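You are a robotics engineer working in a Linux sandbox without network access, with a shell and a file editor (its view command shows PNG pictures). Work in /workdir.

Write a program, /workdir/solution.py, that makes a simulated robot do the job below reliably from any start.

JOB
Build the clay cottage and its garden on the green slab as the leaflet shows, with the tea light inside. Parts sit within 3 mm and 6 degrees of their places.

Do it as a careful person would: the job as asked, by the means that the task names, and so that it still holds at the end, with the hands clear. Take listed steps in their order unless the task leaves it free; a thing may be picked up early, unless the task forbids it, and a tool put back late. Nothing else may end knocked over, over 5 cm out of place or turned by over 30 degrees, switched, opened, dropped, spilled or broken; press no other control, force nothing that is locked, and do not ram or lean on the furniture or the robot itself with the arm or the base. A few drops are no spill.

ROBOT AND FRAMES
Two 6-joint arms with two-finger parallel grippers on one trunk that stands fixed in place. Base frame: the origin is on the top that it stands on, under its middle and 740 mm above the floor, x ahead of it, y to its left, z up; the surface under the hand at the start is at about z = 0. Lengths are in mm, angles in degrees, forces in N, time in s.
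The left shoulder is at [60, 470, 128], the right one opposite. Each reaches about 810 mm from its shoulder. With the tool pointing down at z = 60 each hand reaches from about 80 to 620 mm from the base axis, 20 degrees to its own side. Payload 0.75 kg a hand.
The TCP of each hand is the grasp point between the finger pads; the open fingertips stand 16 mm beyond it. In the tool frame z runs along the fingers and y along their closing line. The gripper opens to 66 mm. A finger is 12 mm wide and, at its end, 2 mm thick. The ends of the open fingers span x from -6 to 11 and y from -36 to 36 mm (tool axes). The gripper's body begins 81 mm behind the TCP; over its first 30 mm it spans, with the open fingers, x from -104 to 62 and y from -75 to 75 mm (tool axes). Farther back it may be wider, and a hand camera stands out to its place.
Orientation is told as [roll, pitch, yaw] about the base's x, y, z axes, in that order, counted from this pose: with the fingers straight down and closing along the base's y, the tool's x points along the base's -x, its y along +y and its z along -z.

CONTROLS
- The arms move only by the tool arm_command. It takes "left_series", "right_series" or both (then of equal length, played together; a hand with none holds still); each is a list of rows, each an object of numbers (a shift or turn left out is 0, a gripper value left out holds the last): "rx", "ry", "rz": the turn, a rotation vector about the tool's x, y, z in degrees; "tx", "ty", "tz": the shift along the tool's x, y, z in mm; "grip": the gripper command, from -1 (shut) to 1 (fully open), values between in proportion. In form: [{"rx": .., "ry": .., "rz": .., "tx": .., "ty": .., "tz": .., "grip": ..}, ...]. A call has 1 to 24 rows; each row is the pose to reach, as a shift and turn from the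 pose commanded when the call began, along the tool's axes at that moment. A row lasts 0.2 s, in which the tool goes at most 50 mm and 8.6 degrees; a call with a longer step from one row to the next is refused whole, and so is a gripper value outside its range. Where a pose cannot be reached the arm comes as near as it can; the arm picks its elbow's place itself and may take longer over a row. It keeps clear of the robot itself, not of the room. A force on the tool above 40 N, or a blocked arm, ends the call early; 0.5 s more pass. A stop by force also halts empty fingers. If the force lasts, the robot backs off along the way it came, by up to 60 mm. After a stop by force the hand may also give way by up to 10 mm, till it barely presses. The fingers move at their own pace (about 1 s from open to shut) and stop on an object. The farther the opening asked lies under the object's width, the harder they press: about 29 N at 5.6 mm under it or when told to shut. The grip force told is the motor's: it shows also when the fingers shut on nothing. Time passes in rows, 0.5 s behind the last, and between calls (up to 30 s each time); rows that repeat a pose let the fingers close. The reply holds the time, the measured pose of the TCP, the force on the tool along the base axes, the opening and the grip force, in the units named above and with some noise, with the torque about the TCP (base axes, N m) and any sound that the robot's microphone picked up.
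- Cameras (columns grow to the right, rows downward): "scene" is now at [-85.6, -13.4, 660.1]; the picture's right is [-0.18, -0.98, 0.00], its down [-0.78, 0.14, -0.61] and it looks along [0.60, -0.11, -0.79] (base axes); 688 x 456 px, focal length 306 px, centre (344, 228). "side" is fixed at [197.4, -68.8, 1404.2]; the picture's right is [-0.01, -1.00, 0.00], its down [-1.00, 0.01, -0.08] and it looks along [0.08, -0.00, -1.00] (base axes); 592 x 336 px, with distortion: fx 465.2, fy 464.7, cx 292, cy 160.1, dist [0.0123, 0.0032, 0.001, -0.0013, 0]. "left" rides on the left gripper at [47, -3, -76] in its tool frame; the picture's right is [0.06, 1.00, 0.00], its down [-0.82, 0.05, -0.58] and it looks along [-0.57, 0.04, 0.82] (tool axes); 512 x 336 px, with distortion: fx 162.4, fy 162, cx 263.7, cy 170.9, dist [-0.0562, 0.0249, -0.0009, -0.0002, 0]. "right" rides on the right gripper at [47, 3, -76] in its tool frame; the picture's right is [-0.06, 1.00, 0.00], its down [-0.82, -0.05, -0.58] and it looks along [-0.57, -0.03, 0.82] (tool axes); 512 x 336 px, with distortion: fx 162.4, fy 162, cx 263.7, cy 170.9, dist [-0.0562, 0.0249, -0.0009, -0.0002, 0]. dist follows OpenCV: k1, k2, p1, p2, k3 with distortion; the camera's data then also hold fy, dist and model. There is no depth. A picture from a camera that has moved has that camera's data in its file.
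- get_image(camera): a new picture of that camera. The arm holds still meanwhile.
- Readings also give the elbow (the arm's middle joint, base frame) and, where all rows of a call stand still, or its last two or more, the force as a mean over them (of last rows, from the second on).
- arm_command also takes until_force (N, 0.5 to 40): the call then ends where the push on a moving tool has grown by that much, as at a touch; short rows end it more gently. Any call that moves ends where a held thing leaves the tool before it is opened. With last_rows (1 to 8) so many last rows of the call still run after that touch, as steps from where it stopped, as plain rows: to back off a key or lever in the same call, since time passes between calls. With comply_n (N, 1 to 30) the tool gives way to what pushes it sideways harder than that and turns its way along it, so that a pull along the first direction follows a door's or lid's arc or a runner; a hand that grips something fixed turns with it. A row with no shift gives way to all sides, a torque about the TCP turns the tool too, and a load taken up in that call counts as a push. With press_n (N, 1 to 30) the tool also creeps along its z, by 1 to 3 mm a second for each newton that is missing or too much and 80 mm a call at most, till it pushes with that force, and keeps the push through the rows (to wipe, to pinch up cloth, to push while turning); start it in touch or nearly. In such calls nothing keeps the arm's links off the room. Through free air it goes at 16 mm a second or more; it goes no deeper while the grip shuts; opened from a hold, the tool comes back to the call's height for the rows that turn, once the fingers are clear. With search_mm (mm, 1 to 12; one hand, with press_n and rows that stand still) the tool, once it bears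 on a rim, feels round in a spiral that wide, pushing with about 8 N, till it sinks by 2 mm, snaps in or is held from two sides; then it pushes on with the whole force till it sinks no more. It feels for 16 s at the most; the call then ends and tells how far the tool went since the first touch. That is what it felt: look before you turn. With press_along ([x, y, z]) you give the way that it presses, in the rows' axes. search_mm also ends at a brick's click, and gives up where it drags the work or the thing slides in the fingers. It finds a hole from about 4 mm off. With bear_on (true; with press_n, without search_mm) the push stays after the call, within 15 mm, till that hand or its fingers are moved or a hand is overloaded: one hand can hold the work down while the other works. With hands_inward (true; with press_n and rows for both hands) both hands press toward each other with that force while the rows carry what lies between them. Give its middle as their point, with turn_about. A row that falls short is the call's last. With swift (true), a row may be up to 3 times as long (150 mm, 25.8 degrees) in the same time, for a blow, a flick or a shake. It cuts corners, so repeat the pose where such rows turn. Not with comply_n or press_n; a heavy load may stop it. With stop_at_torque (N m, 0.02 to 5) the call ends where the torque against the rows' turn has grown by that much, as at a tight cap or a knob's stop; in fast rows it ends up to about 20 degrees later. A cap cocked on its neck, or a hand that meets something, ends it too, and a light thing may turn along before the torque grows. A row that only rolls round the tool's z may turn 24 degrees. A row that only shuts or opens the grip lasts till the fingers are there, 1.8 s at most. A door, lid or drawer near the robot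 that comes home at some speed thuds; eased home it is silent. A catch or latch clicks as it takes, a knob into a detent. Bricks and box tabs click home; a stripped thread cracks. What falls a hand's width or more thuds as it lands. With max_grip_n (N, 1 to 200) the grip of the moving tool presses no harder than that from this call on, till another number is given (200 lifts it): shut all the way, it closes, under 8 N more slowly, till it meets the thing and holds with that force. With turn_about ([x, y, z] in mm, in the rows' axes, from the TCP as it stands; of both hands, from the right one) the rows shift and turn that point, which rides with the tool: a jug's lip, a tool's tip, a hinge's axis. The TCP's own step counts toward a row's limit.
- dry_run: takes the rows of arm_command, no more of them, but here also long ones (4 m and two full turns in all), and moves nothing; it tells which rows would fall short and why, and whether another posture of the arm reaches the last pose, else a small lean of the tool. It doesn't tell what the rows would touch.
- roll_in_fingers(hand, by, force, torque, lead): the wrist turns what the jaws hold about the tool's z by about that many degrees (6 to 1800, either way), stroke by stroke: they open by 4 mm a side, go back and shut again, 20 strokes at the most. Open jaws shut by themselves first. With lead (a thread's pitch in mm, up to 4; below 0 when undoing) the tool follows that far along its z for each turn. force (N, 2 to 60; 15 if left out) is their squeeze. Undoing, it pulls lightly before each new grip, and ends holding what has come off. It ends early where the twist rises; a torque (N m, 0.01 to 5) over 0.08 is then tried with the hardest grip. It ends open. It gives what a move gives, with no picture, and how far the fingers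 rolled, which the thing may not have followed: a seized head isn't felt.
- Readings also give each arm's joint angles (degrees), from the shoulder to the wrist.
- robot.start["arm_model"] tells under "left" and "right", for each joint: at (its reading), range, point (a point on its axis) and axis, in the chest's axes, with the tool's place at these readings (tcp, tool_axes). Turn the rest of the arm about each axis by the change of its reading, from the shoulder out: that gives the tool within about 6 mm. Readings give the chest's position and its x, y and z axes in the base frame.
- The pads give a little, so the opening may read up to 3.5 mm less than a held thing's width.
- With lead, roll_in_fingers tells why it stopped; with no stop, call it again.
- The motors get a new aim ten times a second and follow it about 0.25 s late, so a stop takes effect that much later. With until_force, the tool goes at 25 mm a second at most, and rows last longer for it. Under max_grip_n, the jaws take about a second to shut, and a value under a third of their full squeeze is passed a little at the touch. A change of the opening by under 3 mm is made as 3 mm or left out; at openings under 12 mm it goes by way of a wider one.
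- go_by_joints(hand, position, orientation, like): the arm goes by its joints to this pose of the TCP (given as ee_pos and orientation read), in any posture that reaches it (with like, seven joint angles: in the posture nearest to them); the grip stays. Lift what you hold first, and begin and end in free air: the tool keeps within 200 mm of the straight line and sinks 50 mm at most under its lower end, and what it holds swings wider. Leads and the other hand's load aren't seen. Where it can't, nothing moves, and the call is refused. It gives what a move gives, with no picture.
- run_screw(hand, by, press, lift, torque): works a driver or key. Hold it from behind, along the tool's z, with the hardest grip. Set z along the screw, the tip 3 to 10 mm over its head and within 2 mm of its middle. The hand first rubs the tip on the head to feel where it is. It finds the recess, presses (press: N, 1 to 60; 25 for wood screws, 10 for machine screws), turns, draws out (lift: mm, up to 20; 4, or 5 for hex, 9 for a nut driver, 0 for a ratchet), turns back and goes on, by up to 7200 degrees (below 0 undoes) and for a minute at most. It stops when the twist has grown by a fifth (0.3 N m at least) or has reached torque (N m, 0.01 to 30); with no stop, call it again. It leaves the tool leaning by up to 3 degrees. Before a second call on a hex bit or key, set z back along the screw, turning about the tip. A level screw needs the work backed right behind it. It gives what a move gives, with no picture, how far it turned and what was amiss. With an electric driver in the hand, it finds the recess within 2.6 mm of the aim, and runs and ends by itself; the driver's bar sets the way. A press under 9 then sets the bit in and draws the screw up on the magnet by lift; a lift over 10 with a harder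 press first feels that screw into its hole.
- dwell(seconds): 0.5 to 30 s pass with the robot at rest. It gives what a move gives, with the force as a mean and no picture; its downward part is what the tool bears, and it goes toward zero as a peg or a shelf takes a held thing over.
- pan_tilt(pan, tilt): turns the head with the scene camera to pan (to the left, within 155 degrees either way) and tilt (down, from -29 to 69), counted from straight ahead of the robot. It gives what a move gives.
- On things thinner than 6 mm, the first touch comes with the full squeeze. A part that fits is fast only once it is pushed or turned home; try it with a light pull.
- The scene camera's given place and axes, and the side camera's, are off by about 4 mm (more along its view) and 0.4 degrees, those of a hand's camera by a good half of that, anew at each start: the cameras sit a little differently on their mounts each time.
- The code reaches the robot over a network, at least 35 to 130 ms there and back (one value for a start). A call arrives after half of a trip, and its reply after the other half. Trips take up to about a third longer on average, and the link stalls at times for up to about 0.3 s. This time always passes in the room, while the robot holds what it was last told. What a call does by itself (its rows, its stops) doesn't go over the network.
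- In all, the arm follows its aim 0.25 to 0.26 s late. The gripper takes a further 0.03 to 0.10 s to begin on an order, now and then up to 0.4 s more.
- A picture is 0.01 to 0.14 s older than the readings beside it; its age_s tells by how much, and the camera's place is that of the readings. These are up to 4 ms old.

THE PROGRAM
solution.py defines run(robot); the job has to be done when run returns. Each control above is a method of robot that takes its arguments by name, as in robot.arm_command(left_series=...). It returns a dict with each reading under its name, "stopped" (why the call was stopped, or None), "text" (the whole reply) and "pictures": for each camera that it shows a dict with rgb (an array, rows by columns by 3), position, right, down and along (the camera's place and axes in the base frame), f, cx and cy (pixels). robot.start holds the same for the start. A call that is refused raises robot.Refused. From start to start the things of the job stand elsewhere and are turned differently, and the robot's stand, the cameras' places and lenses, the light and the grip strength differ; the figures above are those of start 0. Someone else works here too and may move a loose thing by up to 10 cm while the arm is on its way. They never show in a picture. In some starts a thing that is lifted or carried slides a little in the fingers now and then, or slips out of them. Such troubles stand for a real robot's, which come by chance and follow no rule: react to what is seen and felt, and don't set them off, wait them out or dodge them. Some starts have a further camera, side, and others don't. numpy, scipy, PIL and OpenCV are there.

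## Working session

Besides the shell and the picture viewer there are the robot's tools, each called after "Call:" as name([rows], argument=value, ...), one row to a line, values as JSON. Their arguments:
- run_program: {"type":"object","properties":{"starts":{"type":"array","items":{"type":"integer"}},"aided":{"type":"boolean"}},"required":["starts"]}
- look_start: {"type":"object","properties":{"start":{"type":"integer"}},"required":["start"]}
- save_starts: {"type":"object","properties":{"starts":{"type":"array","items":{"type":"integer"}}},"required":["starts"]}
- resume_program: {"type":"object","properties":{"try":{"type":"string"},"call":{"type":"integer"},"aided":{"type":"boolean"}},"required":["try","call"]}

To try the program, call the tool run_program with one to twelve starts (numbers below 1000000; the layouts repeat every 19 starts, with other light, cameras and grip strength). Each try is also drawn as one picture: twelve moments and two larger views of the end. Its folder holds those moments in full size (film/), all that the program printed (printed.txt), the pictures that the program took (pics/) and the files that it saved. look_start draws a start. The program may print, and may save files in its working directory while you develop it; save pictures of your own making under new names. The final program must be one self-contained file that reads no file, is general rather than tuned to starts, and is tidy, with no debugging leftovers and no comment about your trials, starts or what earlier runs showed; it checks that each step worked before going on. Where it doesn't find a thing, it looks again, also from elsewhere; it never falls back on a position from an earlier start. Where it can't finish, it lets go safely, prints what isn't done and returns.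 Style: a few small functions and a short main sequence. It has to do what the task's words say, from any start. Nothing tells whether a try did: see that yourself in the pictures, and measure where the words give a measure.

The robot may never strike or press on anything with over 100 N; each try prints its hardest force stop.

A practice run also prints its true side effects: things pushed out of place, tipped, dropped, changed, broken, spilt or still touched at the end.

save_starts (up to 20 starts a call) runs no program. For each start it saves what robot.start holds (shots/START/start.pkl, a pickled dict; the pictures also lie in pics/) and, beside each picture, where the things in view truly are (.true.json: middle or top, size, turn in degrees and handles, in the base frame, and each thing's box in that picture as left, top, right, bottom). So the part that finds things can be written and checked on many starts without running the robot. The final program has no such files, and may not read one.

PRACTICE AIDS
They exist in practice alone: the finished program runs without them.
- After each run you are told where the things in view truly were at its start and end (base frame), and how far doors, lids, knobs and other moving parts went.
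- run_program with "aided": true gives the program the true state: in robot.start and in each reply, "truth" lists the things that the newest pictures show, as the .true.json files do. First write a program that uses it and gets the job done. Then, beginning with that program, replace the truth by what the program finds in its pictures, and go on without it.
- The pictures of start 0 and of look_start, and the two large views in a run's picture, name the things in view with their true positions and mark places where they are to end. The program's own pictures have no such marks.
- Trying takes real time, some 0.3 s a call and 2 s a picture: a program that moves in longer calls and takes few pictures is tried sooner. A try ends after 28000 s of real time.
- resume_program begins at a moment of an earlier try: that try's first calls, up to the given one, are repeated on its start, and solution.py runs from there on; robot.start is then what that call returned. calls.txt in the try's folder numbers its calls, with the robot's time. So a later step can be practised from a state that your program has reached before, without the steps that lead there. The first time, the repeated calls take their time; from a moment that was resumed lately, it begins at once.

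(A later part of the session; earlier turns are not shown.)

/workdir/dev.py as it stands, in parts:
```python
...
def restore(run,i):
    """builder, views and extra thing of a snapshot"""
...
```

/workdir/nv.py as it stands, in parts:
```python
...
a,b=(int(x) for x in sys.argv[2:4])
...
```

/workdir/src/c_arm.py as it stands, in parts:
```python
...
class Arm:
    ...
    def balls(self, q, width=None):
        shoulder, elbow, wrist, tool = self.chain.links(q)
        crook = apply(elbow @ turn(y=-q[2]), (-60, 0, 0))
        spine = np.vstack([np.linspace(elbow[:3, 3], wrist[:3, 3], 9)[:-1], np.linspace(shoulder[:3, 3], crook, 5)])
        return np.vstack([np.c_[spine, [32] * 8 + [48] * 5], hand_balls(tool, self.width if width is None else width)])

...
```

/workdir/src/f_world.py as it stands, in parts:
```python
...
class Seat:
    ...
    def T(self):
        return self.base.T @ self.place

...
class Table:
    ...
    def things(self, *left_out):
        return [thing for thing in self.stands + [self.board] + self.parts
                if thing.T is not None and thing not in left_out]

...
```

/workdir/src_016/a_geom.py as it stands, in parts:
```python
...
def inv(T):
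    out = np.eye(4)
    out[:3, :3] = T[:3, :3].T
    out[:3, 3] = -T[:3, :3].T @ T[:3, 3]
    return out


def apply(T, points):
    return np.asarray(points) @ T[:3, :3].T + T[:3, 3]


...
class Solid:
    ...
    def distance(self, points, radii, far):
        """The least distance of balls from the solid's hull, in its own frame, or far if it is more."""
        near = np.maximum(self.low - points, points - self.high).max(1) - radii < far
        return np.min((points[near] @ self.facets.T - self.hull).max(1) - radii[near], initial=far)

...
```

```bash
cd /workdir && cat src/g_look.py src/h_plan.py
```

```text
# ---------------------------------------------------------------- looking

def scattered(postures, count, taken):
    """So many of the postures that lie far from each other and from those taken."""
    postures, scale = np.array(postures), (1, 1, 1, 1, 1, 2.5)
    for _ in range(count if len(postures) else 0):
        taken = taken + [postures[cdist(postures / scale, np.array(taken) / scale).min(1).argmax()]]
        yield taken[-1]


class Lookout:
    """Keeps what is known of the table up to date with the cameras."""

    def __init__(self, robot, arms, table):
        self.robot, self.arms, self.table = robot, arms, table
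        self.scene_pose, self.close_ups = None, []
        self.woods = {name: View(picture, camera_pose(picture)).table_tone()
                      for name, picture in robot.start["pictures"].items()}

    def hand_view(self, arm, picture, margin=0.5):
        q = arm.nominal.joints(camera_pose(picture) @ inv(arm.mount))
        view = View(picture, arm.chain.tool(q) @ arm.lens, arm.other.balls(arm.other.q), self.woods[arm.name])
        view.mask_fingers(arm.lens, arm.width, margin)
        view.q = q
        view.meta = (len(_LOG) - 1, arm.name, arm.lens, arm.width, margin) #dev
        return view

    def look(self, arm, margin=0.5):
        view = self.hand_view(arm, self.robot.get_image(camera=arm.name)["pictures"][arm.name], margin)
        arm.q = view.q
        return view

    def overview(self):
        picture = self.robot.get_image(camera="scene")["pictures"]["scene"]
        T = camera_pose(picture) if self.scene_pose is None else self.scene_pose
        view = View(picture, T, np.vstack([arm.balls(arm.q) for arm in self.arms]), self.woods["scene"])
        view.meta = (len(_LOG) - 1, "scene") #dev
        return view

    def tour(self, arm, place, count, earlier=()):
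        """Pictures of a place from very different postures."""
        things = self.table.obstacles() + [Thing(UNSURVEYED, np.eye(4))]
        postures = [q for q in arm.viewpoints(place, (195, 240), (10, 30, 48)) if arm.room(q, things) > 25]
        postures, views = list(scattered(postures, count, [PARKED] + [view.q for view in earlier])), []
        while postures:
            with contextlib.suppress(Trouble):
                arm.travel(postures.pop(cdist(postures, [arm.q]).argmin()), things)
                self.robot.dwell(seconds=0.5)
                views.append(self.look(arm, 4))
        return views

    def calibrate(self, arm, stand):
        """Finds an arm's errors from pictures of the slab, then measures a further stand and refines both."""
        slab, things, views = self.table.slab, self.table.things(), []
        arm.chain = arm.nominal
        for count in (7, 4, 4):
            for view in self.tour(arm, slab.T[:3, 3], count, views):
                view.T = arm.nominal.tool(view.q) @ arm.mount
                swing(view, [slab], things, 9)
                fit([view], [slab], {view: slack(7, 7, 3, 3)}, things, (6, 4, 3, 2, 1.5, 1))
                views.append(view)
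            good = [view for view in views if merit(view, slab, things) > 0.6]
            note("cal", arm.name, np.array([merit(view, slab, things) for view in views])) #dev
            if len(good) >= 5 and len(fit_chain(arm, good)) >= 5:
                break
        else:
            raise Trouble(f"the {arm.name} camera doesn't make out the slab")
        beside = self.tour(arm, stand.T[:3, 3], 3, views)
        views, before = views + beside, stand.T
        stand.T = best_pose(beside, stand.kind, [before], self.table.things(stand), 10, 0, slack(4, spin=2)).T
        for _ in range(2):
            for view in views:
                view.T = arm.chain.tool(view.q) @ arm.lens
            fit(views, [slab, stand], {**dict.fromkeys(views, slack(2, 2, 1, 1)), stand: slack(2, spin=1)}, things)
            self.table.carry_along(stand, before)
            before = stand.T
            fit_chain(arm, views)
        note("cal", arm.chain.errors, np.std([gap(arm.chain.tool(v.q) @ arm.lens, v.T) for v in views], 0), stand.T[:3, 3]); snap("cal", views) #dev

    def survey(self, pan, tilt):
        """Finds the stands, calibrates the arms and the scene camera on them, and finds the parts."""
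        self.robot.pan_tilt(pan=pan, tilt=tilt)
        table, view = self.table, self.overview()
        for stand, kind in zip(table.stands, (SLAB, FULL_RACK, BLOCK)):
            table.find_stand(view, stand, kind)
        table.place_board()
        for part, slot in zip(table.parts, RACK_SLOTS):
            part.T = table.rack.T @ slot
        for arm, stand in zip(self.arms, sorted(table.stands[1:], key=lambda stand: -stand.T[1, 3])):
            self.calibrate(arm, stand)
            arm.travel(PARKED, table.obstacles() + [Thing(UNSURVEYED, np.eye(4))])
        table.place_board()
        view = self.overview()
        if merit(view, table.slab, table.things()) < 0.45:
            raise Trouble("the slab has moved")
        fit([view], table.stands, {view: slack(5, 5, 0.5, 0.5)}, table.things())
        self.scene_pose = view.T
        for part in table.parts:
            table.spot(view, part)
        snap("survey", [view]) #dev

    def refresh(self):
        """Looks from above for the things that are no longer where they were."""
        table, view = self.table, self.overview()
        for stand in table.stands:
            if merit(view, stand, table.things()) < 0.45:
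                table.find_stand(view, stand, stand.kind)
        note("refresh", *["%s%d" % (t.kind.name[:2], 100 * merit(view, t, table.things())) for t in table.things(table.board)]) #dev
        for part in table.loose():
            if all(part is not arm.held for arm in self.arms):
                if part.T is None or merit(view, part, table.things()) < 0.38:
                    table.spot(view, part)
        snap("refresh", [view]) #dev

    def seek(self, part):
        """Looks all over the table with the hand cameras for a part that the scene camera doesn't show."""
        for arm in self.arms[::-1]:
            for place in grid((450, 250), arm.chain.side * np.array([-60, -300]), 9):
                if any(self.table.spot(view, part) for view in self.tour(arm, place, 2)):
                    return
            arm.travel(PARKED, self.table.obstacles())
        self.table.false_leads.clear()
        raise Trouble(f"the {part.kind.name} is not to be seen")

    def observe(self, arm, part, earlier, keep_off=None, drop=0):
        """Takes a picture of a part from where it shows best, as it is and when lowered by the drop, and
        from another side than the earlier views."""
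        things, others = self.table.obstacles(), self.table.things(part)
        dots = apply(part.T, part.solid.dots[::len(part.solid.dots) // 60 + 1])
        dots = np.vstack([dots, dots[dots[:, 2] <= np.median(dots[:, 2])] - drop * UP])
        rays = [unit(part.middle - view.T[:3, 3]) for view in earlier] + [UP] * (drop > 0)
        trial, choices = self.hand_view(arm, self.robot.start["pictures"][arm.name]), []
        for q in arm.viewpoints(dots.mean(0), part.kind.radius + np.array([110, 140, 185, 245, 325]), (20, 40, 58, 72)):
            if arm.room(q, things) > 16 and (keep_off is None or between(arm.balls(q), keep_off) > 16):
                trial.T = arm.chain.tool(q) @ arm.lens
                sight = part.middle - trial.T[:3, 3]
                sine = np.prod([np.linalg.norm(np.cross(unit(sight), ray)) for ray in rays])
                worth = sine * trial.shows(dots, others).mean() / np.linalg.norm(sight)
                choices.append((worth / (1 + np.abs(q - arm.q).max() / 600), q))
        for _, q in sorted(choices, key=lambda choice: -choice[0])[:4]:
            with contextlib.suppress(Trouble):
                arm.travel(q, things)
                self.robot.dwell(seconds=0.5)
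                return self.look(arm)
        raise Trouble(f"the {arm.name} camera gets no view of the {part.kind.name}")

    def locate(self, part):
        """Measures a resting part from two sides with the nearer hand's camera."""
        arm = min(self.arms, key=lambda arm: apart(arm.chain.stand, part.T)[0])
        kind, others, views = part.kind, self.table.things(part), []
        for _ in range(2):
            views.append(self.observe(arm, part, views))
        best = best_pose(views, kind, [part.T], others, 8, 5, slack(3, 3, 3, 4))
        if best.merit < 0.5 or lean(best.T) > 4:
            around = np.arange(-30, 31, 2)
            places = grid(around + part.middle[0], around + part.middle[1], range(4, int(part.middle[2]) + 40, 2))
            guesses = [T for heart in patches(views, kind, places, others, 2) for T in resting_poses(kind, heart)]
            span = 2 + kind.radius / 6
            found = guesses and best_pose(views, kind, guesses, others, span, span, slack(3, 3, 10, 10))
            best = surest([best, found])
        best = either_way(views, best, others, slack(3, 3, 3, 4))
        note("locate", kind.name, best.middle, lean(best.T), best.merit, "from", part.middle); snap("locate", views, best) #dev
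        if best.merit < 0.35:
            self.table.false_leads.append(part.middle)
            part.T = None
            raise Trouble(f"the {kind.name} is not where it was seen")
        part.T, self.close_ups = best.T, views

    def recheck(self, arm, part):
        """Measures a part once more with the hand that is about to take it."""
        view, others = self.look(arm), self.table.things(part)
        before = part.T #dev
        slacks = {**dict.fromkeys(self.close_ups, slack(0.6, 0.6, 0.15, 0.15)), part: slack(1.5, 1.5, 2, 2)}
        fit(self.close_ups + [view], [part], slacks, others, (2, 1.5, 1))
        note("recheck", gap(before, part.T), merit(view, part, others)); snap("recheck", self.close_ups + [view], part) #dev
        if merit(view, part, others) < 0.4:
            raise Trouble(f"the {part.kind.name} has moved")

    def gauge(self, arm, views, seat=None, span=2):
        """Measures how a part sits in the arm's hand; the first view is that hand's. Given a seat, returns
        the part's pose in it, as that arm reckons poses."""
        part, table = arm.held, self.table
        part.T, others = arm.tool @ arm.hold, table.things(part)
        if seat:
            stand = seat.base if seat.base in table.stands else table.slab
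            before = stand.T
            slacks = {seat.base: slack(0.7, 0.5, 0.7, 0.7), stand: slack(1, spin=0.4)}
            fit(views, list(slacks), {**slacks, **dict.fromkeys(views, slack(0.7, 0.7, 0.2, 0.2))}, others + [part])
            note("stand merit", np.array([merit(view, stand, others + [part]) for view in views]), gap(before, stand.T)[[0, 1, 5]]) #dev
            if max(merit(view, stand, others + [part]) for view in views) < 0.42:
                stand.T = before
                raise Trouble(f"the {stand.kind.name} has moved")
            base = seat.base.T
            table.carry_along(stand, before)
            seat.base.T = base
        tool = views[0].T @ inv(arm.lens)
        loose = np.kron(np.eye(2), tool[:3, :3]) * (2, 1, 2, 1.5, 4, 1.5)
        tip = tool @ shift(*FINGERTIP)
        best = None
        for reach in (span, 12):
            if not best or best.merit < 0.47:
                swings = sorted(7 * np.arange(-(reach // 3), reach // 3 + 1), key=abs)
                guesses = [tip @ turn(y=a) @ inv(tip) @ tool @ arm.hold for a in swings]
                best = surest([best, best_pose(views, part.kind, guesses, others, reach, reach, loose)])
        note("gauge slip", gap(arm.hold, inv(tool) @ best.T), "merit", best.merit, "off", seat and gap(np.eye(4), inv(best.twin(seat.T)) @ best.T), "corr", gap(arm.tool, tool), "doubt", np.sqrt(np.diag(best.doubt))); snap("gauge", views, best) #dev
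        if best.merit < 0.3:
            raise Trouble(f"the {part.kind.name} is not to be made out in the fingers")
        part.T, arm.hold, self.close_ups = best.T, inv(tool) @ best.T, views
        return seat and arm.tool @ inv(tool) @ part.twin(seat.T)

    def inspect(self, part, seat):
        """Measures a part that has been set into a seat, from further sides unless it plainly sits there."""
        views, others = [self.look(arm) for arm in self.arms], self.table.things(part)
        fit(views, list({self.table.slab, seat.base}), dict.fromkeys(views, slack(1.5, 1, 0.3, 0.5)), others + [part])
        best = best_pose(views, part.kind, [part.twin(seat.T), part.T], others, 3, 3, slack(1.5, 1.5, 2, 2))
        note("inspect", best.merit, gap(np.eye(4), inv(best.twin(seat.T)) @ best.T)); snap("inspect", views, best) #dev
        part.T = best.T
        if best.merit < 0.4 or not seat.holds(part):
            self.locate(part)

    def review(self):
        """Looks the work over from all round, and strikes off the outer parts that it doesn't show in their seats."""
        table, views = self.table, []
        for arm in self.arms:
            views += self.tour(arm, table.slab.T[:3, 3] + 40 * UP, 3)
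            arm.travel(PARKED, table.obstacles())
        fit(views, [table.slab], dict.fromkeys(views, slack(1.5, 1, 0.3, 0.5)), table.things())
        for seat in [seat for seat in table.built if seat.kind in (CHIMNEY, CROWN, FENCE, TOADSTOOL)]:
            part = table.built[seat]
            found = fitted(views, part.kind, part.T, table.things(part), slack(1.5, 1.5, 2, 2))
            note("review", part.kind.name, gap(np.eye(4), inv(found.twin(seat.T)) @ found.T), found.evidence, np.array([merit(view, found, table.things(part)) for view in views])) #dev
            if max(merit(view, found, table.things(part)) for view in views) < 0.46 or not seat.holds(found):
                del table.built[seat]
        snap("review", views) #dev


# ---------------------------------------------------------------- planning grasps

BACK_OFF = shift(z=-38)
HEADROOM = 16


class Grasp:
    """The tool's pose in a part's frame, the part's width between the fingers, how much the grasp is to be
    avoided, and the openings with which the fingers may come and go, from wide to narrow."""

    def __init__(self, T, width, cost=0.0, plays=(22, 15, 9)):
        self.T, self.width, self.cost = T, width, cost
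        self.openings = np.minimum(width + np.array(plays), 66)


def pinches(T, width, cost=0.0, tilts=(-60, -45, -30, -15, 0, 15, 30, 40, 50, 60, 70)):
    """Grasps with the fingertips at T, closing along its y, tilted so that the camera gets lower."""
    return [Grasp(T @ turn(y=-tilt) @ DOWN @ shift(*-FINGERTIP), width, cost + min(((tilt - 20) / 40) ** 2, 3))
            for tilt in tilts]


def nips(x, z, width, plays=(9,)):
    """Grasps with the very tips across a strip of a plate that lies flat."""
    return [Grasp(shift(x, 0, z) @ turn(z=yaw) @ turn(y=side * tilt) @ DOWN @ shift(*-FINGERTIP - 3 * UP), width, 10, plays)
            for yaw in (90, -90) for side in (1, -1) for tilt in (70, 90, 110)]


ABOUT = [np.eye(4), turn(z=180)]
LEVEL = (-100, -80, 85, 100)
UPTURNED = range(120, 241, 20)
GRASPS = {
    DOOR: pinches(shift(z=41), 8) + nips(0, 40, 24) + nips(0, 14, 24),
    LIGHT: pinches(shift(z=13), 38) + pinches(shift(z=8), 38, 6, [*LEVEL, *UPTURNED]),
    FRONT: [grasp for S in ABOUT for x, z, cost in ((9, 51, 0), (30, 53, 2), (-32, 54, 3))
            for grasp in pinches(shift(x, 0, z) @ S, 8, cost)] + nips(-42.1, 30, 29.7) + nips(28.1, 22, 57.7),
    BACK: [grasp for x, z, cost in ((0, 47, 0), (29, 52, 2), (-29, 52, 2))
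           for grasp in pinches(shift(x, 0, z), 8, cost)] + nips(52.3, 51, 9.3, (5,)),
    GABLE: [grasp for x, z, cost in ((0, 66, 0), (22, 57, 2), (-22, 57, 2))
            for grasp in pinches(shift(x, 0, z), 8, cost)] + nips(41.3, 20, 9.3, (5,)),
    ROOF: [grasp for S in ABOUT for grasp in pinches(shift(z=53) @ S, 22, 0, range(-45, 50, 15))],
    CHIMNEY: pinches(shift(z=22.5), 20) + pinches(shift(z=22.5), 20, 2, LEVEL) + pinches(shift(z=6), 12, 4, UPTURNED),
    TRUNK: pinches(shift(z=37), 14) + pinches(shift(z=12), 14, 6, [*LEVEL, *UPTURNED]),
    CROWN: pinches(shift(z=19), 46),
    FENCE: [grasp for x in range(-28, 29, 14) for grasp in pinches(shift(x, 0, 30), 6, abs(x) / 14)] + nips(0, 22, 64),
    TOADSTOOL: pinches(shift(z=26), 24) + pinches(shift(z=9), 8, 4, UPTURNED),
}
STEADY = (ROOF, CROWN, LIGHT)


def effort(arm, grasp, T, rise, things):
    """How hard it is for the arm to come to a part at T with this grasp and to raise it; infinite if it can't."""
    tool, room = T @ grasp.T, 30
    postures = [arm.chain.reach(pose) for pose in (tool, arm.raised(tool, rise), tool @ BACK_OFF, tool @ shift(z=-18))]
    if any(q is None for q in postures):
        return np.inf
    for q in postures:
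        room = min(room, arm.bare_room(q, things, grasp.openings[-1]))
        if room < 0.8:
            return np.inf
    margins = np.minimum(np.array(postures) - LOWEST, HIGHEST - np.array(postures)).min(0)
    return 4 / room + (4 / (margins + 4)).sum()


def stances(hands, kind, T, rise, things):
    """For those of the hands (arm, grasp) that can serve a part at T: the effort and the part's pose to use."""
    found = {}
    for hand in hands:
        efforts = [effort(*hand, T @ S, rise, things) for S in kind.turns]
        if min(efforts) < np.inf:
            found[hand] = min(efforts), T @ kind.turns[np.argmin(efforts)]
    return found


def meeting(kind, giver, taker, things):
    """A pose in the air in which one hand (arm, grasp) can pass a part to another: as each of them counts it."""
    (arm, grasp), (other, second) = giver, taker
    holding = hand_balls(grasp.T, grasp.width + 4)
    gaps = [between(holding, hand_balls(S @ second.T, second.width + 4), 0.2) for S in kind.turns]
    if max(gaps) < 3:
        return None
    S = kind.turns[np.argmax(gaps)]
    backs = [-T[:3, 2] for T in (grasp.T, S @ second.T)]
    shoulders = arm.chain.stand[:3, 3] - other.chain.stand[:3, 3]
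    facing = np.eye(4)
    facing[:3, :3] = Rotation.align_vectors([unit(shoulders), UP], [unit(backs[0] - backs[1]), unit(sum(backs) + 0.01)],
                                            (9, 1))[0].as_matrix()
    choices = []
    for place, a, b, c in itertools.product(grid((220, 320), (-90, 0, 90), (150, 240)), (0, -25, 25), (0, -40, 40), (0, -30, 30)):
        T = shift(*place) @ turn(z=c) @ turn(x=a) @ turn(y=b) @ facing @ shift(*-kind.solid.middle)
        if other.chain.reach(T @ S @ second.T) is not None:
            choices.append((effort(arm, grasp, T, 0, things) + effort(other, second, T @ S, 0, things) + place[2] / 200, T))
    cost, T = min(choices, key=lambda choice: choice[0], default=(np.inf, None))
    return (T, T @ S) if cost < np.inf else None


class Leg:
    """One hand's share in bringing a part to its seat: it takes the part in the pose start, carries it to the
    pose end, and there sets it into a seat or, with none, holds it out to the other hand."""

    def __init__(self, hand, start, end, seat):
        (self.arm, self.grasp), self.start, self.end, self.seat = hand, start, end, seat


def route(table, arms, part, seat, holder=None):
    """The easiest legs that bring a part into a seat, from where it rests or from the hand that holds it."""
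    kind, things = part.kind, table.obstacles(part)
    hands = list(itertools.product(arms, GRASPS[kind])) + [holder] * bool(holder)
    starts = {holder: (0, None)} if holder else stances(hands, kind, part.T, 14 + HEADROOM, things)
    rests = [rest for rest in table.free(table.rests, part) if rest is not seat]
    rests += table.clear_spots(part) if kind in STEADY else []
    serving = functools.cache(lambda place: stances(hands, kind, place.T, place.depth + HEADROOM, things))
    queue, order, done = [], itertools.count(), set()

    def offer(cost, hand, end, place, onward):
        cost += hand[1].cost
        heapq.heappush(queue, (cost + starts.get(hand, [14])[0], next(order), cost, hand, end, place, onward))

    for hand, (cost, end) in serving(seat).items():
        offer(cost, hand, end, seat, [])
    while queue:
        *_, cost, hand, end, place, onward = heapq.heappop(queue)
        if hand in done:
            continue
        if place is None:
            taker = onward[0].arm, onward[0].grasp
            poses = meeting(kind, hand, taker, things)
            if poses is None:
                continue
            end, onward = poses[0], [Leg(taker, poses[1], onward[0].end, onward[0].seat)] + onward[1:]
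        done.add(hand)
        if hand in starts:
            return [Leg(hand, starts[hand][1], end, place)] + onward
        for rest in rests:
            if hand in serving(rest):
                extra, start = serving(rest)[hand]
                extra += abs(rest.T[1, 3]) / 60
                for bringer, (more, pose) in serving(rest).items():
                    offer(cost + 6 + extra + more, bringer, pose, rest, [Leg(hand, start, end, place)] + onward)
        for giver in hands:
            if giver[0] is not hand[0]:
                offer(cost + 12, giver, None, None, [Leg(hand, None, end, place)] + onward)
    raise Trouble(f"no grasp brings the {kind.name} to its place")
```

```bash
cd /workdir && cat src/i_work.py harness.py dev.py t28.py t29.py
```

```text
# ---------------------------------------------------------------- building

class Builder:
    """Picks the parts up and sets them into their seats."""

    def __init__(self, robot):
        self.arms = left, right = Arm(robot, "left"), Arm(robot, "right")
        left.other, right.other = right, left
        self.table, self.mishaps = Table(), (Trouble, robot.Refused)
        self.lookout = Lookout(robot, self.arms, self.table)

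    @property
    def holder(self):
        """The arm that holds a part, with the grasp that it has on it by now."""
        return next(((arm, Grasp(inv(arm.hold), arm.grasp.width)) for arm in self.arms if arm.held), None)

    def feel(self, arm):
        """Checks by the fingers' opening that the part is still between them."""
        part = arm.held
        part.T = arm.tool @ arm.hold
        if abs(arm.width - arm.grasp.width + 1.5) > 3.2:
            arm.held = part.T = None
            raise Trouble(f"the {part.kind.name} is not in the {arm.name} hand")

    def take(self, part, leg):
        """Shuts the leg's hand on the part."""
        arm, grasp, things = leg.arm, leg.grasp, self.table.obstacles(part)
        part.T = Thing(part.kind, leg.start).twin(part.T)
        at, before = (arm.chain.joints(part.T @ grasp.T @ T) for T in (np.eye(4), BACK_OFF))
        arm.grip(max(grasp.openings, key=lambda width: min(arm.bare_room(at, things, width), 4)))
        arm.travel(before, things + [part])
        self.lookout.recheck(arm, part)
        arm.grasp = grasp
        arm.settle(part.T @ grasp.T)
        note("at grasp", gap(np.eye(4), inv(part.T @ grasp.T) @ arm.tool)) #dev
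        arm.grip(0)
        note("shut", arm.width, gap(np.eye(4), inv(part.T @ grasp.T) @ arm.tool)) #dev
        miss = (inv(arm.tool) @ part.T @ grasp.T)[:3, 3] * (1, 0, 1)
        arm.held, arm.hold = part, shift(*miss) @ inv(grasp.T)
        self.feel(arm)

    def let_go(self, arm):
        opening, arm.held, arm.grasp = arm.grasp.openings[-1], None, None
        arm.grip(max(opening, arm.width + 4))
        arm.glide(arm.tool @ BACK_OFF, trust=0)

    def lift(self, arm, rise):
        arm.glide(arm.raised(arm.tool, rise), 0.15, trust=0)
        self.feel(arm)

    def carry(self, arm, T):
        arm.travel(arm.chain.joints(T @ inv(arm.hold)), self.table.obstacles(arm.held))
        self.feel(arm)

    def withdraw(self):
        """Takes the hands, with what they hold, clear of the things and out of the scene camera's way."""
        for arm in sorted(self.arms, key=lambda arm: bool(arm.held)):
            with contextlib.suppress(Trouble):
                if arm.held:
                    self.feel(arm)
                for _ in range(3):
                    if arm.held and arm.room(arm.q, self.table.obstacles(arm.held)) < 8:
                        self.lift(arm, 25)
            with contextlib.suppress(Trouble):
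                if arm.grasp and not arm.held:
                    self.let_go(arm)
        for arm in sorted(self.arms, key=lambda arm: arm.q[0]):
            if np.abs(arm.q - PARKED).max() > 5:
                arm.travel(PARKED, self.table.obstacles(arm.held))
                arm.anchor(PARKED)
            if arm.held:
                self.feel(arm)
            else:
                arm.grip(66)

    def watch(self, arm, poses):
        """Views of the held part, from its own hand and from the other, which stays clear of the arm as it
        brings the part into these poses."""
        tools = [T @ inv(arm.hold) @ back for T in poses for back in (np.eye(4), BACK_OFF)]
        keep_off = np.vstack([arm.balls(arm.chain.joints(T), arm.grasp.openings[-1]) for T in tools])
        arm.other.grip(66)
        own = self.lookout.look(arm)
        with contextlib.suppress(Trouble):
            return [own, self.lookout.observe(arm.other, arm.held, [own], keep_off, HEADROOM)]
        return [own, self.lookout.overview()]

    def wiggle(self, arm, T, width):
        """Rocks the tool about a pose along its closing line, while sweeping slowly across that line."""
        along = unit(T[:3, 1] * (1, 1, 0))
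        moves = [width * min(1, (19 - i) / 6) * (-1) ** (i // 2) * along + 2 * np.sin(i * np.pi / 9.5) * np.cross(UP, along)
                 for i in range(20)]
        arm.play([arm.chain.joints(shift(*move) @ T) for move in moves], 0)

    def insert(self, arm, seat, goal):
        """Lines the held part up over each gate of a seat, eases it through, and pushes it home."""
        eyes = self.lookout

        def pose(height):
            return shift(z=height) @ goal @ inv(arm.hold)

        def height():
            note("at", (inv(goal) @ arm.tool @ arm.hold)[:3, 3]) #dev
            return (inv(goal) @ arm.tool @ arm.hold)[2, 3]

        def measure():
            self.feel(arm)
            return eyes.gauge(arm, [eyes.look(arm), eyes.look(arm.other)], seat)

        goal = eyes.gauge(arm, self.watch(arm, [arm.held.T, goal]), seat, 6)
        for gate in seat.gates:
            for push in (4.5, 6, 7.5, 9, 9):
                arm.settle(pose(gate + 3.5), 1.2)
                note("over gate", gate) #dev
                goal = measure()
                arm.glide(pose(gate - push), 0.05, 0.4)
                if height() > gate - 3.3:
                    self.wiggle(arm, pose(gate - push - 1), 0.55 * push)
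                goal = measure()
                if height() < gate - 2.5:
                    break
                arm.glide(pose(gate + 8), 0.15, 0)
            else:
                raise Trouble(f"the {seat.kind.name} doesn't go in")
        for push in (2, 5, 8):
            arm.glide(pose(-push), 0.1, 0)
            goal = measure()
            if height() < 1:
                break

    def set_in(self, leg):
        """Carries the held part to the leg's seat, puts it in and lets go."""
        arm, seat = leg.arm, leg.seat
        goal = Thing(seat.kind, leg.end).twin(seat.T)
        self.carry(arm, shift(z=seat.depth + HEADROOM) @ goal)
        if seat.gates:
            self.insert(arm, seat, goal)
        else:
            arm.settle(shift(z=5) @ goal @ inv(arm.hold), 2)
            arm.glide(shift(z=-3) @ goal @ inv(arm.hold), 0.1, 0)
        self.let_go(arm)

    def put_down(self):
        """Sets the held part down on a clear spot, upright if that can be done."""
        hand, part = self.holder, self.holder[0].held
        for attitude in (np.eye(4), DOWN @ inv(hand[1].T)):
            for spot in self.table.clear_spots(part, attitude):
                for _, pose in stances([hand], part.kind, spot.T, HEADROOM, self.table.obstacles(part)).values():
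                    return self.set_in(Leg(hand, None, pose, spot))
        raise Trouble(f"there is no clear spot for the {part.kind.name}")

    def pass_on(self, part, leg):
        """Does one leg of a part's route."""
        arm, other = leg.arm, leg.arm.other
        if other.held:
            self.take(part, leg)
            self.let_go(other)
            other.travel(PARKED, self.table.obstacles())
        elif not arm.held:
            other.travel(PARKED, self.table.obstacles())
            self.take(part, leg)
            self.lift(arm, 14 + HEADROOM)
        if leg.seat:
            self.set_in(leg)
        else:
            self.carry(arm, leg.end)
            self.lookout.gauge(arm, self.watch(arm, [leg.end]), span=6)

    def bring(self, part, seat):
        """Brings a part into a seat or, if it has to be gripped anew on the way, to where it rests meanwhile."""
        legs = route(self.table, self.arms, part, seat, self.holder)
        note("route", *[x for leg in legs for x in (leg.arm.name, round(lean(leg.grasp.T @ DOWN) * np.sign(-leg.grasp.T[2, 0])), apply(leg.grasp.T, FINGERTIP).round(), "seat" if leg.seat else ">")]) #dev
        for leg in legs:
            try:
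                self.pass_on(part, leg)
            except Trouble:
                leg.grasp.cost += 2
                raise
            if leg.seat:
                return self.lookout.inspect(part, leg.seat)

    def choose(self, seat):
        """The part that is to go into a seat, measured where it rests."""
        parts = [part for part in self.table.loose() if part.kind is seat.kind]
        part = min(parts, key=lambda part: (part.tries // 3, np.inf if part.T is None else apart(part.T, seat.T)[0]))
        part.tries += 1
        if part.T is None:
            self.lookout.seek(part)
        self.lookout.locate(part)
        return part

    def fill(self, seat):
        """Gets a part into a seat, beginning anew from whatever a failed try has left."""
        self.table.false_leads.clear()
        held_for = 0
        for _ in range(10):
            try:
                self.withdraw()
                self.lookout.refresh()
                note("==== FILL", seat.kind.name) #dev
                held_for = held_for + 1 if self.holder else 0
                if held_for == 2:
                    self.put_down()
                    continue
                part = self.holder[0].held if self.holder else self.choose(seat)
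                if not seat.holds(part):
                    self.bring(part, seat)
                if seat.holds(part):
                    part.T, self.table.built[seat] = part.twin(seat.T), part
                    return
            except self.mishaps as mishap:
                print(f"Trying again: {mishap}.")
                note("TROUBLE", mishap) #dev
        raise Trouble(f"the {seat.kind.name} could not be put in its place")

    def get_bearings(self):
        for pan, tilt in ((-8, 57), (5, 52), (-20, 52)):
            try:
                self.withdraw()
                return self.lookout.survey(pan, tilt)
            except self.mishaps as mishap:
                print(f"Looking again: {mishap}.")
                note("TROUBLE", mishap) #dev
        raise Trouble("the kit is not to be made out")

    def build(self):
        for _ in range(3):
            if self.table.unfilled():
                for seat in self.table.unfilled():
                    self.fill(seat)
                self.withdraw()
                self.lookout.review()

    def finish(self):
        """Puts down whatever is still held, and takes the hands clear."""
        for _ in range(3):
            with contextlib.suppress(*self.mishaps):
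                self.withdraw()
                if not self.holder:
                    return
                self.put_down()


def run(robot):
    builder = Builder(robot)
    globals()["_B"] = builder #dev
    try:
        builder.get_bearings()
        builder.build()
    except builder.mishaps as mishap:
        print(f"Stopping: {mishap}.")
    builder.finish()
    missing = [seat.kind.name for seat in builder.table.unfilled()]
    print(f"Not done: {', '.join(missing)}." if missing else "The cottage and its garden are built.")


# ---- development harness
import pickle, time, traceback, builtins
np.set_printoptions(precision=2, suppress=True, linewidth=200)
_LOG = []
_TXT = []
def note(*a):
    _TXT.append('[%d] ' % len(_LOG) + ' '.join('%.2f' % x if isinstance(x, float) else '(' + ' '.join('%g' % (round(float(y), 1 if abs(x).max() > 1 else 2) + 0) for y in x.ravel()) + ')' if isinstance(x, np.ndarray) else str(x) for x in a))
_SNAP = []; _REAL = {}
def snap(tag, views, extra=None):
    _TXT[-1] += ' #%d' % len(_SNAP)
    _SNAP.append(dict(tag=tag, at=len(_LOG), views=[(v.meta, v.T, v.balls, v.q) for v in views], things=[(t.kind.name, t.T) for t in _B.table.stands + [_B.table.board] + _B.table.parts],
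                      extra=extra and (extra.kind.name, extra.T), arms=[(a.chain.errors, a.q, a.width, a.held and _B.table.parts.index(a.held), a.hold) for a in _B.arms]))
class _Tap:
    def __init__(s, r):
        s.r = r; s.start = r.start; s.Refused = r.Refused
    def __getattr__(s, n):
        def f(**kw):
            t0 = time.time()
            try: o = getattr(s.r, n)(**kw); _REAL[n] = _REAL.get(n, 0) + np.array([1, time.time() - t0])
            except s.Refused as e:
                _LOG.append((n, kw, {'refused': str(e)})); note('REFUSED', e); raise
            d = {k: v for k, v in o.items() if k not in ('pictures', 'text')}
            d['text'] = '\n'.join(l for l in o['text'].split('\n') if not l.startswith(('t:', 'left_', 'right_', 'chest', 'head', 'left joints allow', 'right joints allow')))
            if n != 'get_image' and (d['text'] or o['stopped']): note('TEXT', o['stopped'], '|', d['text'])
            d['pictures'] = {c: {k: v for k, v in p.items() if k != 'rgb'} for c, p in (o.get('pictures') or {}).items()}
            _LOG.append((n, kw, d))
            return o
        return f
_run = run
def run(robot):
    t = time.time(); c = time.process_time()
    try: _run(_Tap(robot))
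    except Exception:
        note(traceback.format_exc()); print(traceback.format_exc()[-400:])
    finally:
        note('real', time.time() - t, 'cpu', time.process_time() - c, 'rss', __import__('resource').getrusage(0).ru_maxrss // 1024, *[x for kv in _REAL.items() for x in kv])
        pickle.dump((robot.start, _LOG), open('log.pkl', 'wb')); open('notes.txt', 'w').write('\n'.join(_TXT) + '\n'); pickle.dump(_SNAP, open('snap.pkl', 'wb'))
import glob,pickle,json,time,sys
_LOG=[];VERBOSE=False
def note(*a):
    if VERBOSE: print(*[round(x,2) if isinstance(x,float) else x for x in a])
def snap(*a): pass
for _f in sorted(glob.glob('/workdir/src/[a-y]_*.py')): exec(compile(open(_f).read(),_f,'exec'))
np.set_printoptions(precision=2,suppress=True,linewidth=200)
NAMES={'garden slab':SLAB,'tea light':LIGHT,'back wall':BACK,'doorway wall':FRONT,'clay door':DOOR,'gable':GABLE,'roof':ROOF,'chimney':CHIMNEY,'trunk':TRUNK,'crown':CROWN,'fence':FENCE,'toadstool':TOADSTOOL,'board':BOARD}
def true_things(tr):
    out=[]
    for t in tr:
        k=[v for n,v in NAMES.items() if n in t['name']]
        if not k: continue
        k=k[0];th=Thing(k,shift(*t['centre'])@turn(z=t['yaw'] if k is not BOARD else -90)@shift(*-k.solid.middle));th.tilt=t['tilt'];out.append(th)
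        if k is BOARD: out.pop()
        if k is DOOR:
            c=np.array(t['centre'])+[115,-230,0];out+=[Thing(BOARD,shift(c[0],c[1],9)@turn(z=-90)),Thing(RACK,shift(c[0],c[1]+230,27)@turn(z=-90)),Thing(BLOCK,shift(c[0]-10,c[1]-355,27)@turn(z=-90))]
            out[-1].tilt=out[-2].tilt=out[-3].tilt=0
    return out
class Fake:
    Refused=KeyError
    def __init__(s,n): s.start=pickle.load(open(f'/workdir/shots/{n}/start.pkl','rb'))
def shot_truth(n): return true_things(json.load(open(glob.glob(f'/workdir/shots/{n}/pics/*scene.true.json')[0]))['things'])
import os
from mont import mont
from plot import plot
def load(run):
    s,L=pickle.load(open(f'/workdir/runs/{run}/log.pkl','rb'))
    F=sorted((f for f in glob.glob(f'/workdir/runs/{run}/pics/*.png') if '/000_' not in f),key=lambda f:int(f.split('/')[-1].split('_')[0]));i=0
    for n,kw,o in L:
        for c,p in o.get('pictures',{}).items():
            if i<len(F):
                assert c in F[i].split('/')[-1],(c,F[i]);p['file']=F[i];i+=1
    return s,L
def withrgb(p): return dict(p,rgb=cv2.imread(p['file'])[...,::-1].copy())
def run_views(run):
    s,L=load(run);r=type('R',(),dict(start=s,Refused=KeyError));A={h:Arm(r,h) for h in('left','right')};V=[]
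    for n,kw,o in L:
        if 'left_ee_pos' in o:
            for a in A.values(): a.read(o)
        if n=='get_image':
            c=kw['camera'];p=withrgb(o['pictures'][c])
            if c=='scene': v=View(p,camera_pose(p))
            else: a=A[c];v=View(p,a.tool@a.lens);v.mask_fingers(a.lens,a.width,3);v.q=a.q
            v.cam=c;v.truth=o.get('truth');v.pic=p;V.append(v)
    return A,V
def overlay(v,things,sc=2,box=None,others=(),col=(255,0,255)):
    im=v.image.astype(np.uint8)[...,::-1].copy();im[cv2.morphologyEx(v.mask,cv2.MORPH_GRADIENT,np.ones((2,2)))>0]=(255,255,0)
    im=cv2.resize(im,None,fx=sc,fy=sc,interpolation=cv2.INTER_CUBIC)
    for t in things:
        for u in v.edges(t,list(things)+list(others),3/sc).pixels: cv2.circle(im,tuple(int(round(x)) for x in (u+.5)*sc-.5),0,col,-1)
    if box is not None:
        m=300*sc;im=cv2.copyMakeBorder(im,m,m,m,m,0);b=(np.clip(box,-290,900)*sc).astype(int)+m;im=im[b[1]:b[3],b[0]:b[2]]
    return np.ascontiguousarray(im[::-1,::-1]) if v.size[0]==512 else im
def cal_views(run):
    A,V=run_views(run);th=true_things(V[0].truth);E,VT,TT=pickle.load(open(f'/workdir/runs/{run}/cal.pkl','rb'))
    for a,e in zip(A.values(),E): a.chain=Chain(a.chain.side,e)
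    for t,T in zip(th+V,TT+VT): t.T=T
    for v in V[1:]: v.mask[3:-3,3:-3]=0;v.mask_fingers(A[v.cam].lens,66,0)
    return A,V,th
KINDS={k.name:k for k in (SLAB,RACK,BLOCK,BOARD,*GRASPS)}
@functools.cache
def _loaded(run): return load(run)+(pickle.load(open(f'/workdir/runs/{run}/snap.pkl','rb')),)
def restore(run,i):
    """builder, views and extra thing of a snapshot"""
    s,L,S=_loaded(run);S=S[i];B=Builder(type('R',(),dict(start=s,Refused=KeyError)));W=B.table
    for t,(n,T) in zip(W.stands+[W.board]+W.parts,S['things']): t.T=T
    for a,(e,q,w,h,hold) in zip(B.arms,S['arms']): a.chain=Chain(a.chain.side,e);a.q=a.target=a.aim=q;a.width=w;a.held=None if h is None else W.parts[h];a.hold=hold
    V=[]
    for m,T,balls,q in S['views']:
        o=L[m[0]][2];v=View(withrgb(o['pictures'][m[1]]),T,balls,B.lookout.woods[m[1]]);v.q=q;v.cam=m[1];v.truth=o.get('truth');v.meta=m
        if m[1]!='scene': v.mask_fingers(*m[2:])
        V.append(v)
    return B,V,S['extra'] and Thing(KINDS[S['extra'][0]],S['extra'][1])
from dev import *
def setup(n):
    B=Builder(Fake(n));W=B.table;th=shot_truth(n)
    for t in W.stands+[W.board]+W.parts:
        u=[u for u in th if u.kind is t.kind]
        if u:
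            u=u[0];th.remove(u);t.T=u.T
            if u.tilt>10: t.T=shift(*u.middle)@turn(z=heading(u.T[:,0]))@turn(x=u.tilt)@shift(*-u.solid.middle)
    return B,W
def nm(h): return h[0].name[0]+'%d'%round(lean(h[1].T@DOWN)*np.sign(-h[1].T[2,0]))
def upto(W,kind):
    for seat in W.unfilled():
        if seat.kind is kind: return seat
        p=[p for p in W.loose() if p.kind is seat.kind][0];p.T=seat.T;W.built[seat]=p
if __name__=='__main__':
    B,W=setup(3);seat=upto(W,ROOF);p=W.parts[5];H=list(itertools.product(B.arms,GRASPS[ROOF]));print(seat.T[:3,3],heading(seat.T[:,0]),p.T[:3,3],heading(p.T[:,0]))
    print('seat',[nm(h) for h in stances(H,ROOF,seat.T,56,W.obstacles(p))]);print('start',[nm(h) for h in stances(H,ROOF,p.T,30,W.obstacles(p))])
    for s in W.clear_spots(p): print(s.T[:3,3],heading(s.T[:,0]),[nm(h) for h in stances(H,ROOF,s.T,16,W.obstacles(p))])
    B,W=setup(9);seat=upto(W,TOADSTOOL);H=list(itertools.product(B.arms,GRASPS[TOADSTOOL]));print(W.slab.T[:3,3],heading(W.slab.T[:,0]))
    for p in W.loose(): print(p.middle,lean(p.T),[nm(h) for h in stances(H,TOADSTOOL,p.T,30,W.obstacles(p))])
    for s in W.unfilled(): print(s.T[:3,3],[nm(h) for h in stances(H,TOADSTOOL,s.T,28,W.obstacles())])
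from t28 import *
B,V,p=restore('017_start35',84);W=B.table;W.parts[10].T=None;a=B.arms[1];th=W.obstacles(p);print(p.T)
for g in GRASPS[p.kind]:
    R=[]
    for S in p.kind.turns:
        tool=p.T@S@g.T;Q=np.array([a.chain.joints(T) for T in (tool, shift(z=30) @ tool, tool @ BACK_OFF, tool @ shift(z=-18))])
        m=np.minimum(Q-LOWEST,HIGHEST-Q).min(0);r=[a.bare_room(q,th,g.openings[-1]) for q in Q];R.append((min(m.min(),min(r)),m.round(),np.array(r).round(1),Q[0].round()))
    b=max(R,key=lambda r:r[0])
    if b[0]>-15: print(nm((a,g)),*b[1:])
```

```bash
cd /workdir && ls runs | tail -15 && ls runs/017_start23 && cat sh.py nv.py mv.py ev.py ins.py rep.py par.sh && python nv.py 017_start23 715 756
```

```text
015_start13
015_start5
016_start9
017_start20
017_start21
017_start22
017_start23
017_start27
017_start28
017_start29
017_start31
017_start34
017_start35
017_start36
017_start37
calls.txt
film
film.png
log.pkl
notes.txt
pics
printed.txt
snap.pkl
solution.py
"""sh.py run snap[,snap..] [half-size px] [scale] [raw]: overlays"""
from dev import *
run=sys.argv[1];h=int(sys.argv[3]) if len(sys.argv)>3 else 60;sc=int(sys.argv[4]) if len(sys.argv)>4 else 4;mode=sys.argv[5] if len(sys.argv)>5 else 'o';ims=[]
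for i in sys.argv[2].split(','):
    i,_,sel=i.partition(':');B,V,x=restore(run,int(i));th=B.table.things()
    if x:
        same=[t for t in th if t.kind is x.kind]
        if same: th.remove(min(same,key=lambda t:apart(t.T,x.T)[0]))
        th.append(x)
    if sel: V=[V[int(c)] for c in sel]
    for m in mode:
        for v in V:
            c=v.project(x.middle)[0].round() if x else None
            ims.append(overlay(v,th if m=='o' else [],sc,np.r_[c-h,c+h] if h else None))
mont(ims,'v/m.png',max(1,1560//ims[0].shape[1]))
"""nv.py run [from-pattern [to-pattern]] : compact notes"""
import sys,re
L=open(f'/workdir/runs/{sys.argv[1]}/notes.txt').read().split('\n');out=[]
for l in L:
    l=re.sub(r' doubt \([^)]*\)','',l)
    if '-c' not in sys.argv: l=re.sub(r' corr \([^)]*\)','',l)
    l=re.sub(r'(\(|(?<=\d) )(-?\d+\.\d\d)(?=[ )])',lambda m:m[1]+'%g'%(round(float(m[2]),1)+0),l) if 'gauge' in l or 'shut' in l else l
    out.append(l)
a,b=(int(x) for x in sys.argv[2:4])
print('\n'.join(l for l in out if l[:1]=='[' and a<=int(l[1:l.index(']')])<=b))
"""mv.py run..: things that moved while another kind was being handled (aided runs)"""
import sys,pickle,re,numpy as np
for r in sys.argv[1:]:
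    r=r.split('/')[-1];s,L=pickle.load(open(f'runs/{r}/log.pkl','rb'));F={}
    for l in open(f'runs/{r}/notes.txt'):
        if '==== FILL' in l: F[int(l[1:l.index(']')])]=l.split('FILL ')[1].strip()
    k='none';last={};out=[]
    for i,(n,kw,o) in enumerate(L):
        k=F.get(i,k)
        if n!='get_image': continue
        for t in o.get('truth') or []:
            c=np.array(t['centre']);P=last.setdefault(t['name'],[]);many='toad' in t['name'] or 'gable' in t['name']
            j=min(range(len(P)),key=lambda j:np.linalg.norm(P[j][0]-c),default=None)
            if j is None or many and np.linalg.norm(P[j][0]-c)>25: P.append((c,t['tilt'],i));continue
            if abs(c-P[j][0]).max()>1.5 or abs(t['tilt']-P[j][1])>2.5:
                if not t['name'].replace(' wall','').endswith(k.replace(' wall','')) and not (k=='crown' and 'trunk' in t['name']) and (not many or i-P[j][2]<60): out.append(f"[{P[j][2]}-{i}] {k}: {t['name'].split(' ',1)[1]} {(c-P[j][0]).astype(int)} {t['tilt']}")
                P[j]=c,t['tilt'],i
            else: P[j]=P[j][:2]+(i,)
    print(r,'; '.join(out))
"""ev.py run..: end state against the seats (aided runs)"""
from dev import *
def evaluate(th):
    W=Table();W.slab.T=[t for t in th if t.kind is SLAB][0].T;out=[];th=list(th)
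    for seat in sum(W.steps,[]):
        if seat.kind is ROOF: W.parts[5].T=seat.T
        if seat.kind is TRUNK: W.parts[6].T=seat.T
        c=[t for t in th if t.kind is seat.kind]
        if not c: out.append(seat.kind.name[:2]+':?');continue
        t=min(c,key=lambda t:apart(t.T,seat.T)[0]);d,a=apart(t.twin(seat.T),t.T);a=max(a,t.tilt)
        if d<20: th.remove(t)
        out.append('%s:%.1f/%d%s'%(seat.kind.name[:2],d,a,'!!' if d>2.6 or a>5 else ''))
    return ' '.join(out)
if __name__=='__main__':
  for r in sys.argv[1:]:
    r=r.split('/')[-1];s,L=pickle.load(open(f'runs/{r}/log.pkl','rb'));last={};first=[t for t in s['truth'] if 'slab' in t['name']][0]
    for n,kw,o in L:
        now={}
        for t in o.get('truth') or []: now.setdefault(t['name'],[]).append(t)
        if n=='get_image':
            for k,v in now.items(): last[k]=v+[u for u in last.get(k,[]) if all(np.linalg.norm(np.subtract(u['centre'],w['centre']))>12 for w in v)][:(3 if 'toad' in k else 2 if 'gable' in k else 1)-len(v)]
    sl=[v[0] for k,v in last.items() if 'slab' in k][0]
    print(r,evaluate(true_things(sum(last.values(),[]))),'| slab moved',np.subtract(sl['centre'],first['centre'])[:2],sl['yaw']-first['yaw'],'calls',len(L))
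"""ins.py kind run..: insertion traces"""
import sys,re
for r in sys.argv[2:]:
    r=r.split('/')[-1];k=None;o=''
    for l in open(f'runs/{r}/notes.txt'):
        if '==== FILL' in l: k=l.split('FILL ')[1].strip()
        if not k or not re.fullmatch(sys.argv[1],k): continue
        if '] route' in l: o+='\n'+r[9:]+' '+k[:5]+' '+re.sub(r' \(.*?\)| seat| route','',l.strip()).replace('right ','r').replace('left ','l')+':'
        if 'over gate' in l: o+=' G'+l.split()[-1]
        if '] at (' in l: o+=' '+','.join('%g'%round(float(x),1 if i==2 else 0) for i,x in enumerate(l[l.index('(')+1:l.index(')')].split())).replace('-0,','0,')
        if 'inspect' in l: o+=' I('+' '.join(l[l.index('(')+1:].split()[:3])+')'
        if 'TROUBLE' in l: o+=' !!'+l.split('TROUBLE')[1].strip()
    print(o.strip())
"""usage: python rep.py file <<EOF  with blocks  <<<<\nold\n====\nnew\n>>>>"""
import sys,re
t=sys.stdin.read();f=sys.argv[1] if len(sys.argv)>1 else None
for m in re.finditer(r'^<<<<(.*?)\n(.*?)^====\n(.*?)^>>>>',t,re.S|re.M):
    if m[1].strip(): f=m[1].strip()
    s=open(f).read();old,new=m[2],m[3]
    if '\n...\n' in old:
        a,b=old.split('\n...\n');
        if s.count(a+'\n')!=1: print('FAIL start',s.count(a+'\n'),f,a[:80]);continue
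        i=s.index(a+'\n');j=s.find(b,i+len(a))
        if j<0: print('FAIL end',f,b[:80]);continue
        s=s[:i]+new+s[j+len(b):]
    elif s.count(old)!=1: print('FAIL',s.count(old),f,old[:100]);continue
    else: s=s.replace(old,new)
    open(f,'w').write(s)
#!/bin/bash
# par.sh script args... : one process per arg, two at a time
export OMP_NUM_THREADS=1 OPENBLAS_NUM_THREADS=1; s=$1; shift; printf '%s\n' "$@" | xargs -P2 -n1 python $s
[716] recheck (-0.04 0.7 0.18 0.99 0.21 -0.49) 0.79 #115
[723] at grasp (-0.02 0.34 0.33 -0.03 -0.01 0.12)
[724] shut 22.00 (-0.1 0.6 0.2 0 0 -0.1)
[732] stand merit (0.88 0.89) (0.36 -0.01 0.07)
[732] gauge slip (0.2 -0.8 0.7 -0.4 -1.1 0) merit 0.77 off (-2.8 2.1 18.8 0.6 -0.7 0) #116
[737] over gate 12
[739] stand merit (0.88 0.87) (-0.02 -0.02 0)
[739] gauge slip (0.1 0 -0.5 0.1 -0.3 -0.3) merit 0.74 off (-0.6 3.3 12.9 0.2 -0.4 0) #117
[740] at (-0.3 -2.8 11.9)
[743] stand merit (0.81 0.85) (0.05 0 0.03)
[743] gauge slip (0.3 0.1 -0.2 -0.3 0.3 0) merit 0.79 off (-0.4 0.6 5.3 -0.2 0.2 0) #118
[743] at (-0.4 0.6 5.3)
[746] stand merit (0.83 0.83) (-0.08 -0.18 0.01)
[746] gauge slip (-0.5 0 0.4 0 -1 0.2) merit 0.76 off (0.2 0.5 1.1 -0.3 -1 0) #119
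[746] at (0.2 0.5 1.1)
[749] stand merit (0.85 0.85) (-0.01 -0.06 -0.02)
[749] gauge slip (0.1 0 -0.1 0.3 0.3 0.2) merit 0.73 off (0.2 -0.1 -0.5 -0.5 -0.6 0) #120
[749] at (0.19 -0.15 -0.5)
[753] inspect 0.77 (0.41 -0.35 -0.39 0.11 -0.46 0) #121
```

```bash
cd /workdir && python nv.py 017_start23 700 716 && python nv.py 017_start23 825 875 | grep -v "stand merit" && python mv.py 017_start23 && python sh.py 017_start23 119,120 0 1 o && cat > t32.py <<'E'
from t28 import *
for i in (118,119,120):
    B,V,p=restore('017_start23',i);W=B.table;a=[a for a in B.arms if a.held][0]
    for arm in B.arms:
        b=arm.balls(arm.q)
        for t in W.things(a.held):
            d=[t.solid.distance((x[None,:3]-t.T[:3,3])@t.T[:3,:3],x[None,3],30) for x in b]
            if min(d)<14: print(i,arm.name,t.kind.name,round(min(d),1),np.argmin(d),apply(inv(arm.tool),b[np.argmin(d),:3]))
E
python t32.py
```

```text
[705] refresh sl89 ra91 bl89 ba31 do30 ga47 ga43 do45 ro84 tr37 fe53 cr63 te45 ch31 to66 to63 to60 #113
[705] ==== FILL toadstool
[712] locate toadstool (171.9 -325.3 18.5) 0.37 0.70 from (174.7 -327.6 17.6) #114
[712] route right 40 (0 0 26) seat left 15 (0 0 26) seat
[716] recheck (-0.04 0.7 0.18 0.99 0.21 -0.49) 0.79 #115
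[827] recheck (0.16 -0.41 -0.14 -0.77 0.08 -0.08) 0.84 #134
[832] at grasp (-0.84 -0.07 0.5 -0.08 0.16 0.06)
[833] shut 22.30 (-1.3 -0.2 0.7 0 0.1 0.1)
[841] gauge slip (0.7 -0.3 -0.5 -0.9 0.4 0.6) merit 0.72 off (0.3 3.1 16.9 1.6 0.8 0) #135
[846] over gate 12
[848] gauge slip (-0.4 0 0.5 -0.1 -0.8 -0.2) merit 0.72 off (-0.1 2.7 17.7 0 -0.8 0) #136
[849] at (-0.7 -1.9 14.4)
[852] gauge slip (0.1 -0.1 -0.3 0.1 -0.3 -0.2) merit 0.72 off (0 1 10.4 -0.7 -0.6 0) #137
[852] at (0 1 10.4)
[858] over gate 12
[860] gauge slip (-0.1 -0.1 0.2 0.1 0 0) merit 0.74 off (0.6 2.6 14.4 0.2 -0.2 0) #138
[861] at (0 -1.3 10.1)
[864] gauge slip (0 0.2 -0.1 -0.7 -0.3 0) merit 0.76 off (-0.3 0.5 1.7 0.5 -0.1 0) #139
[864] at (-0.3 0.5 1.7)
[867] gauge slip (-0.4 -0.2 0.3 -0.1 -1 -0.6) merit 0.74 off (0.1 -0.2 -0.4 -0.5 -1.1 0) #140
[867] at (0.14 -0.2 -0.4)
[871] inspect 0.78 (0.06 0.01 -0.3 -0.1 -0.65 0) #141
017_start23 [451-454] roof: gable wall [-2  0  0] 0; [748-751] toadstool: clay roof [ 0 -2  0] 0; [748-751] toadstool: clay chimney [ 0 -2  0] 0; [866-869] toadstool: back wall [-2  0  0] 3; [866-869] toadstool: doorway wall [-1  0  0] 3
118 left roof 11.0 91 [  7.84 -34.17  15.  ]
118 right slab 13.2 45 [ 7.84 12.13 15.  ]
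118 right roof 4.3 39 [  9.  63. -92.]
119 left roof 10.8 91 [  7.85 -34.18  15.  ]
119 right slab 8.8 45 [ 7.85 12.12 15.  ]
119 right roof 1.2 39 [  9.  63. -92.]
120 left roof 10.8 91 [  7.84 -34.18  15.  ]
120 right slab 7.4 45 [ 7.84 12.12 15.  ]
120 right roof -0.1 39 [  9.  63. -92.]
```

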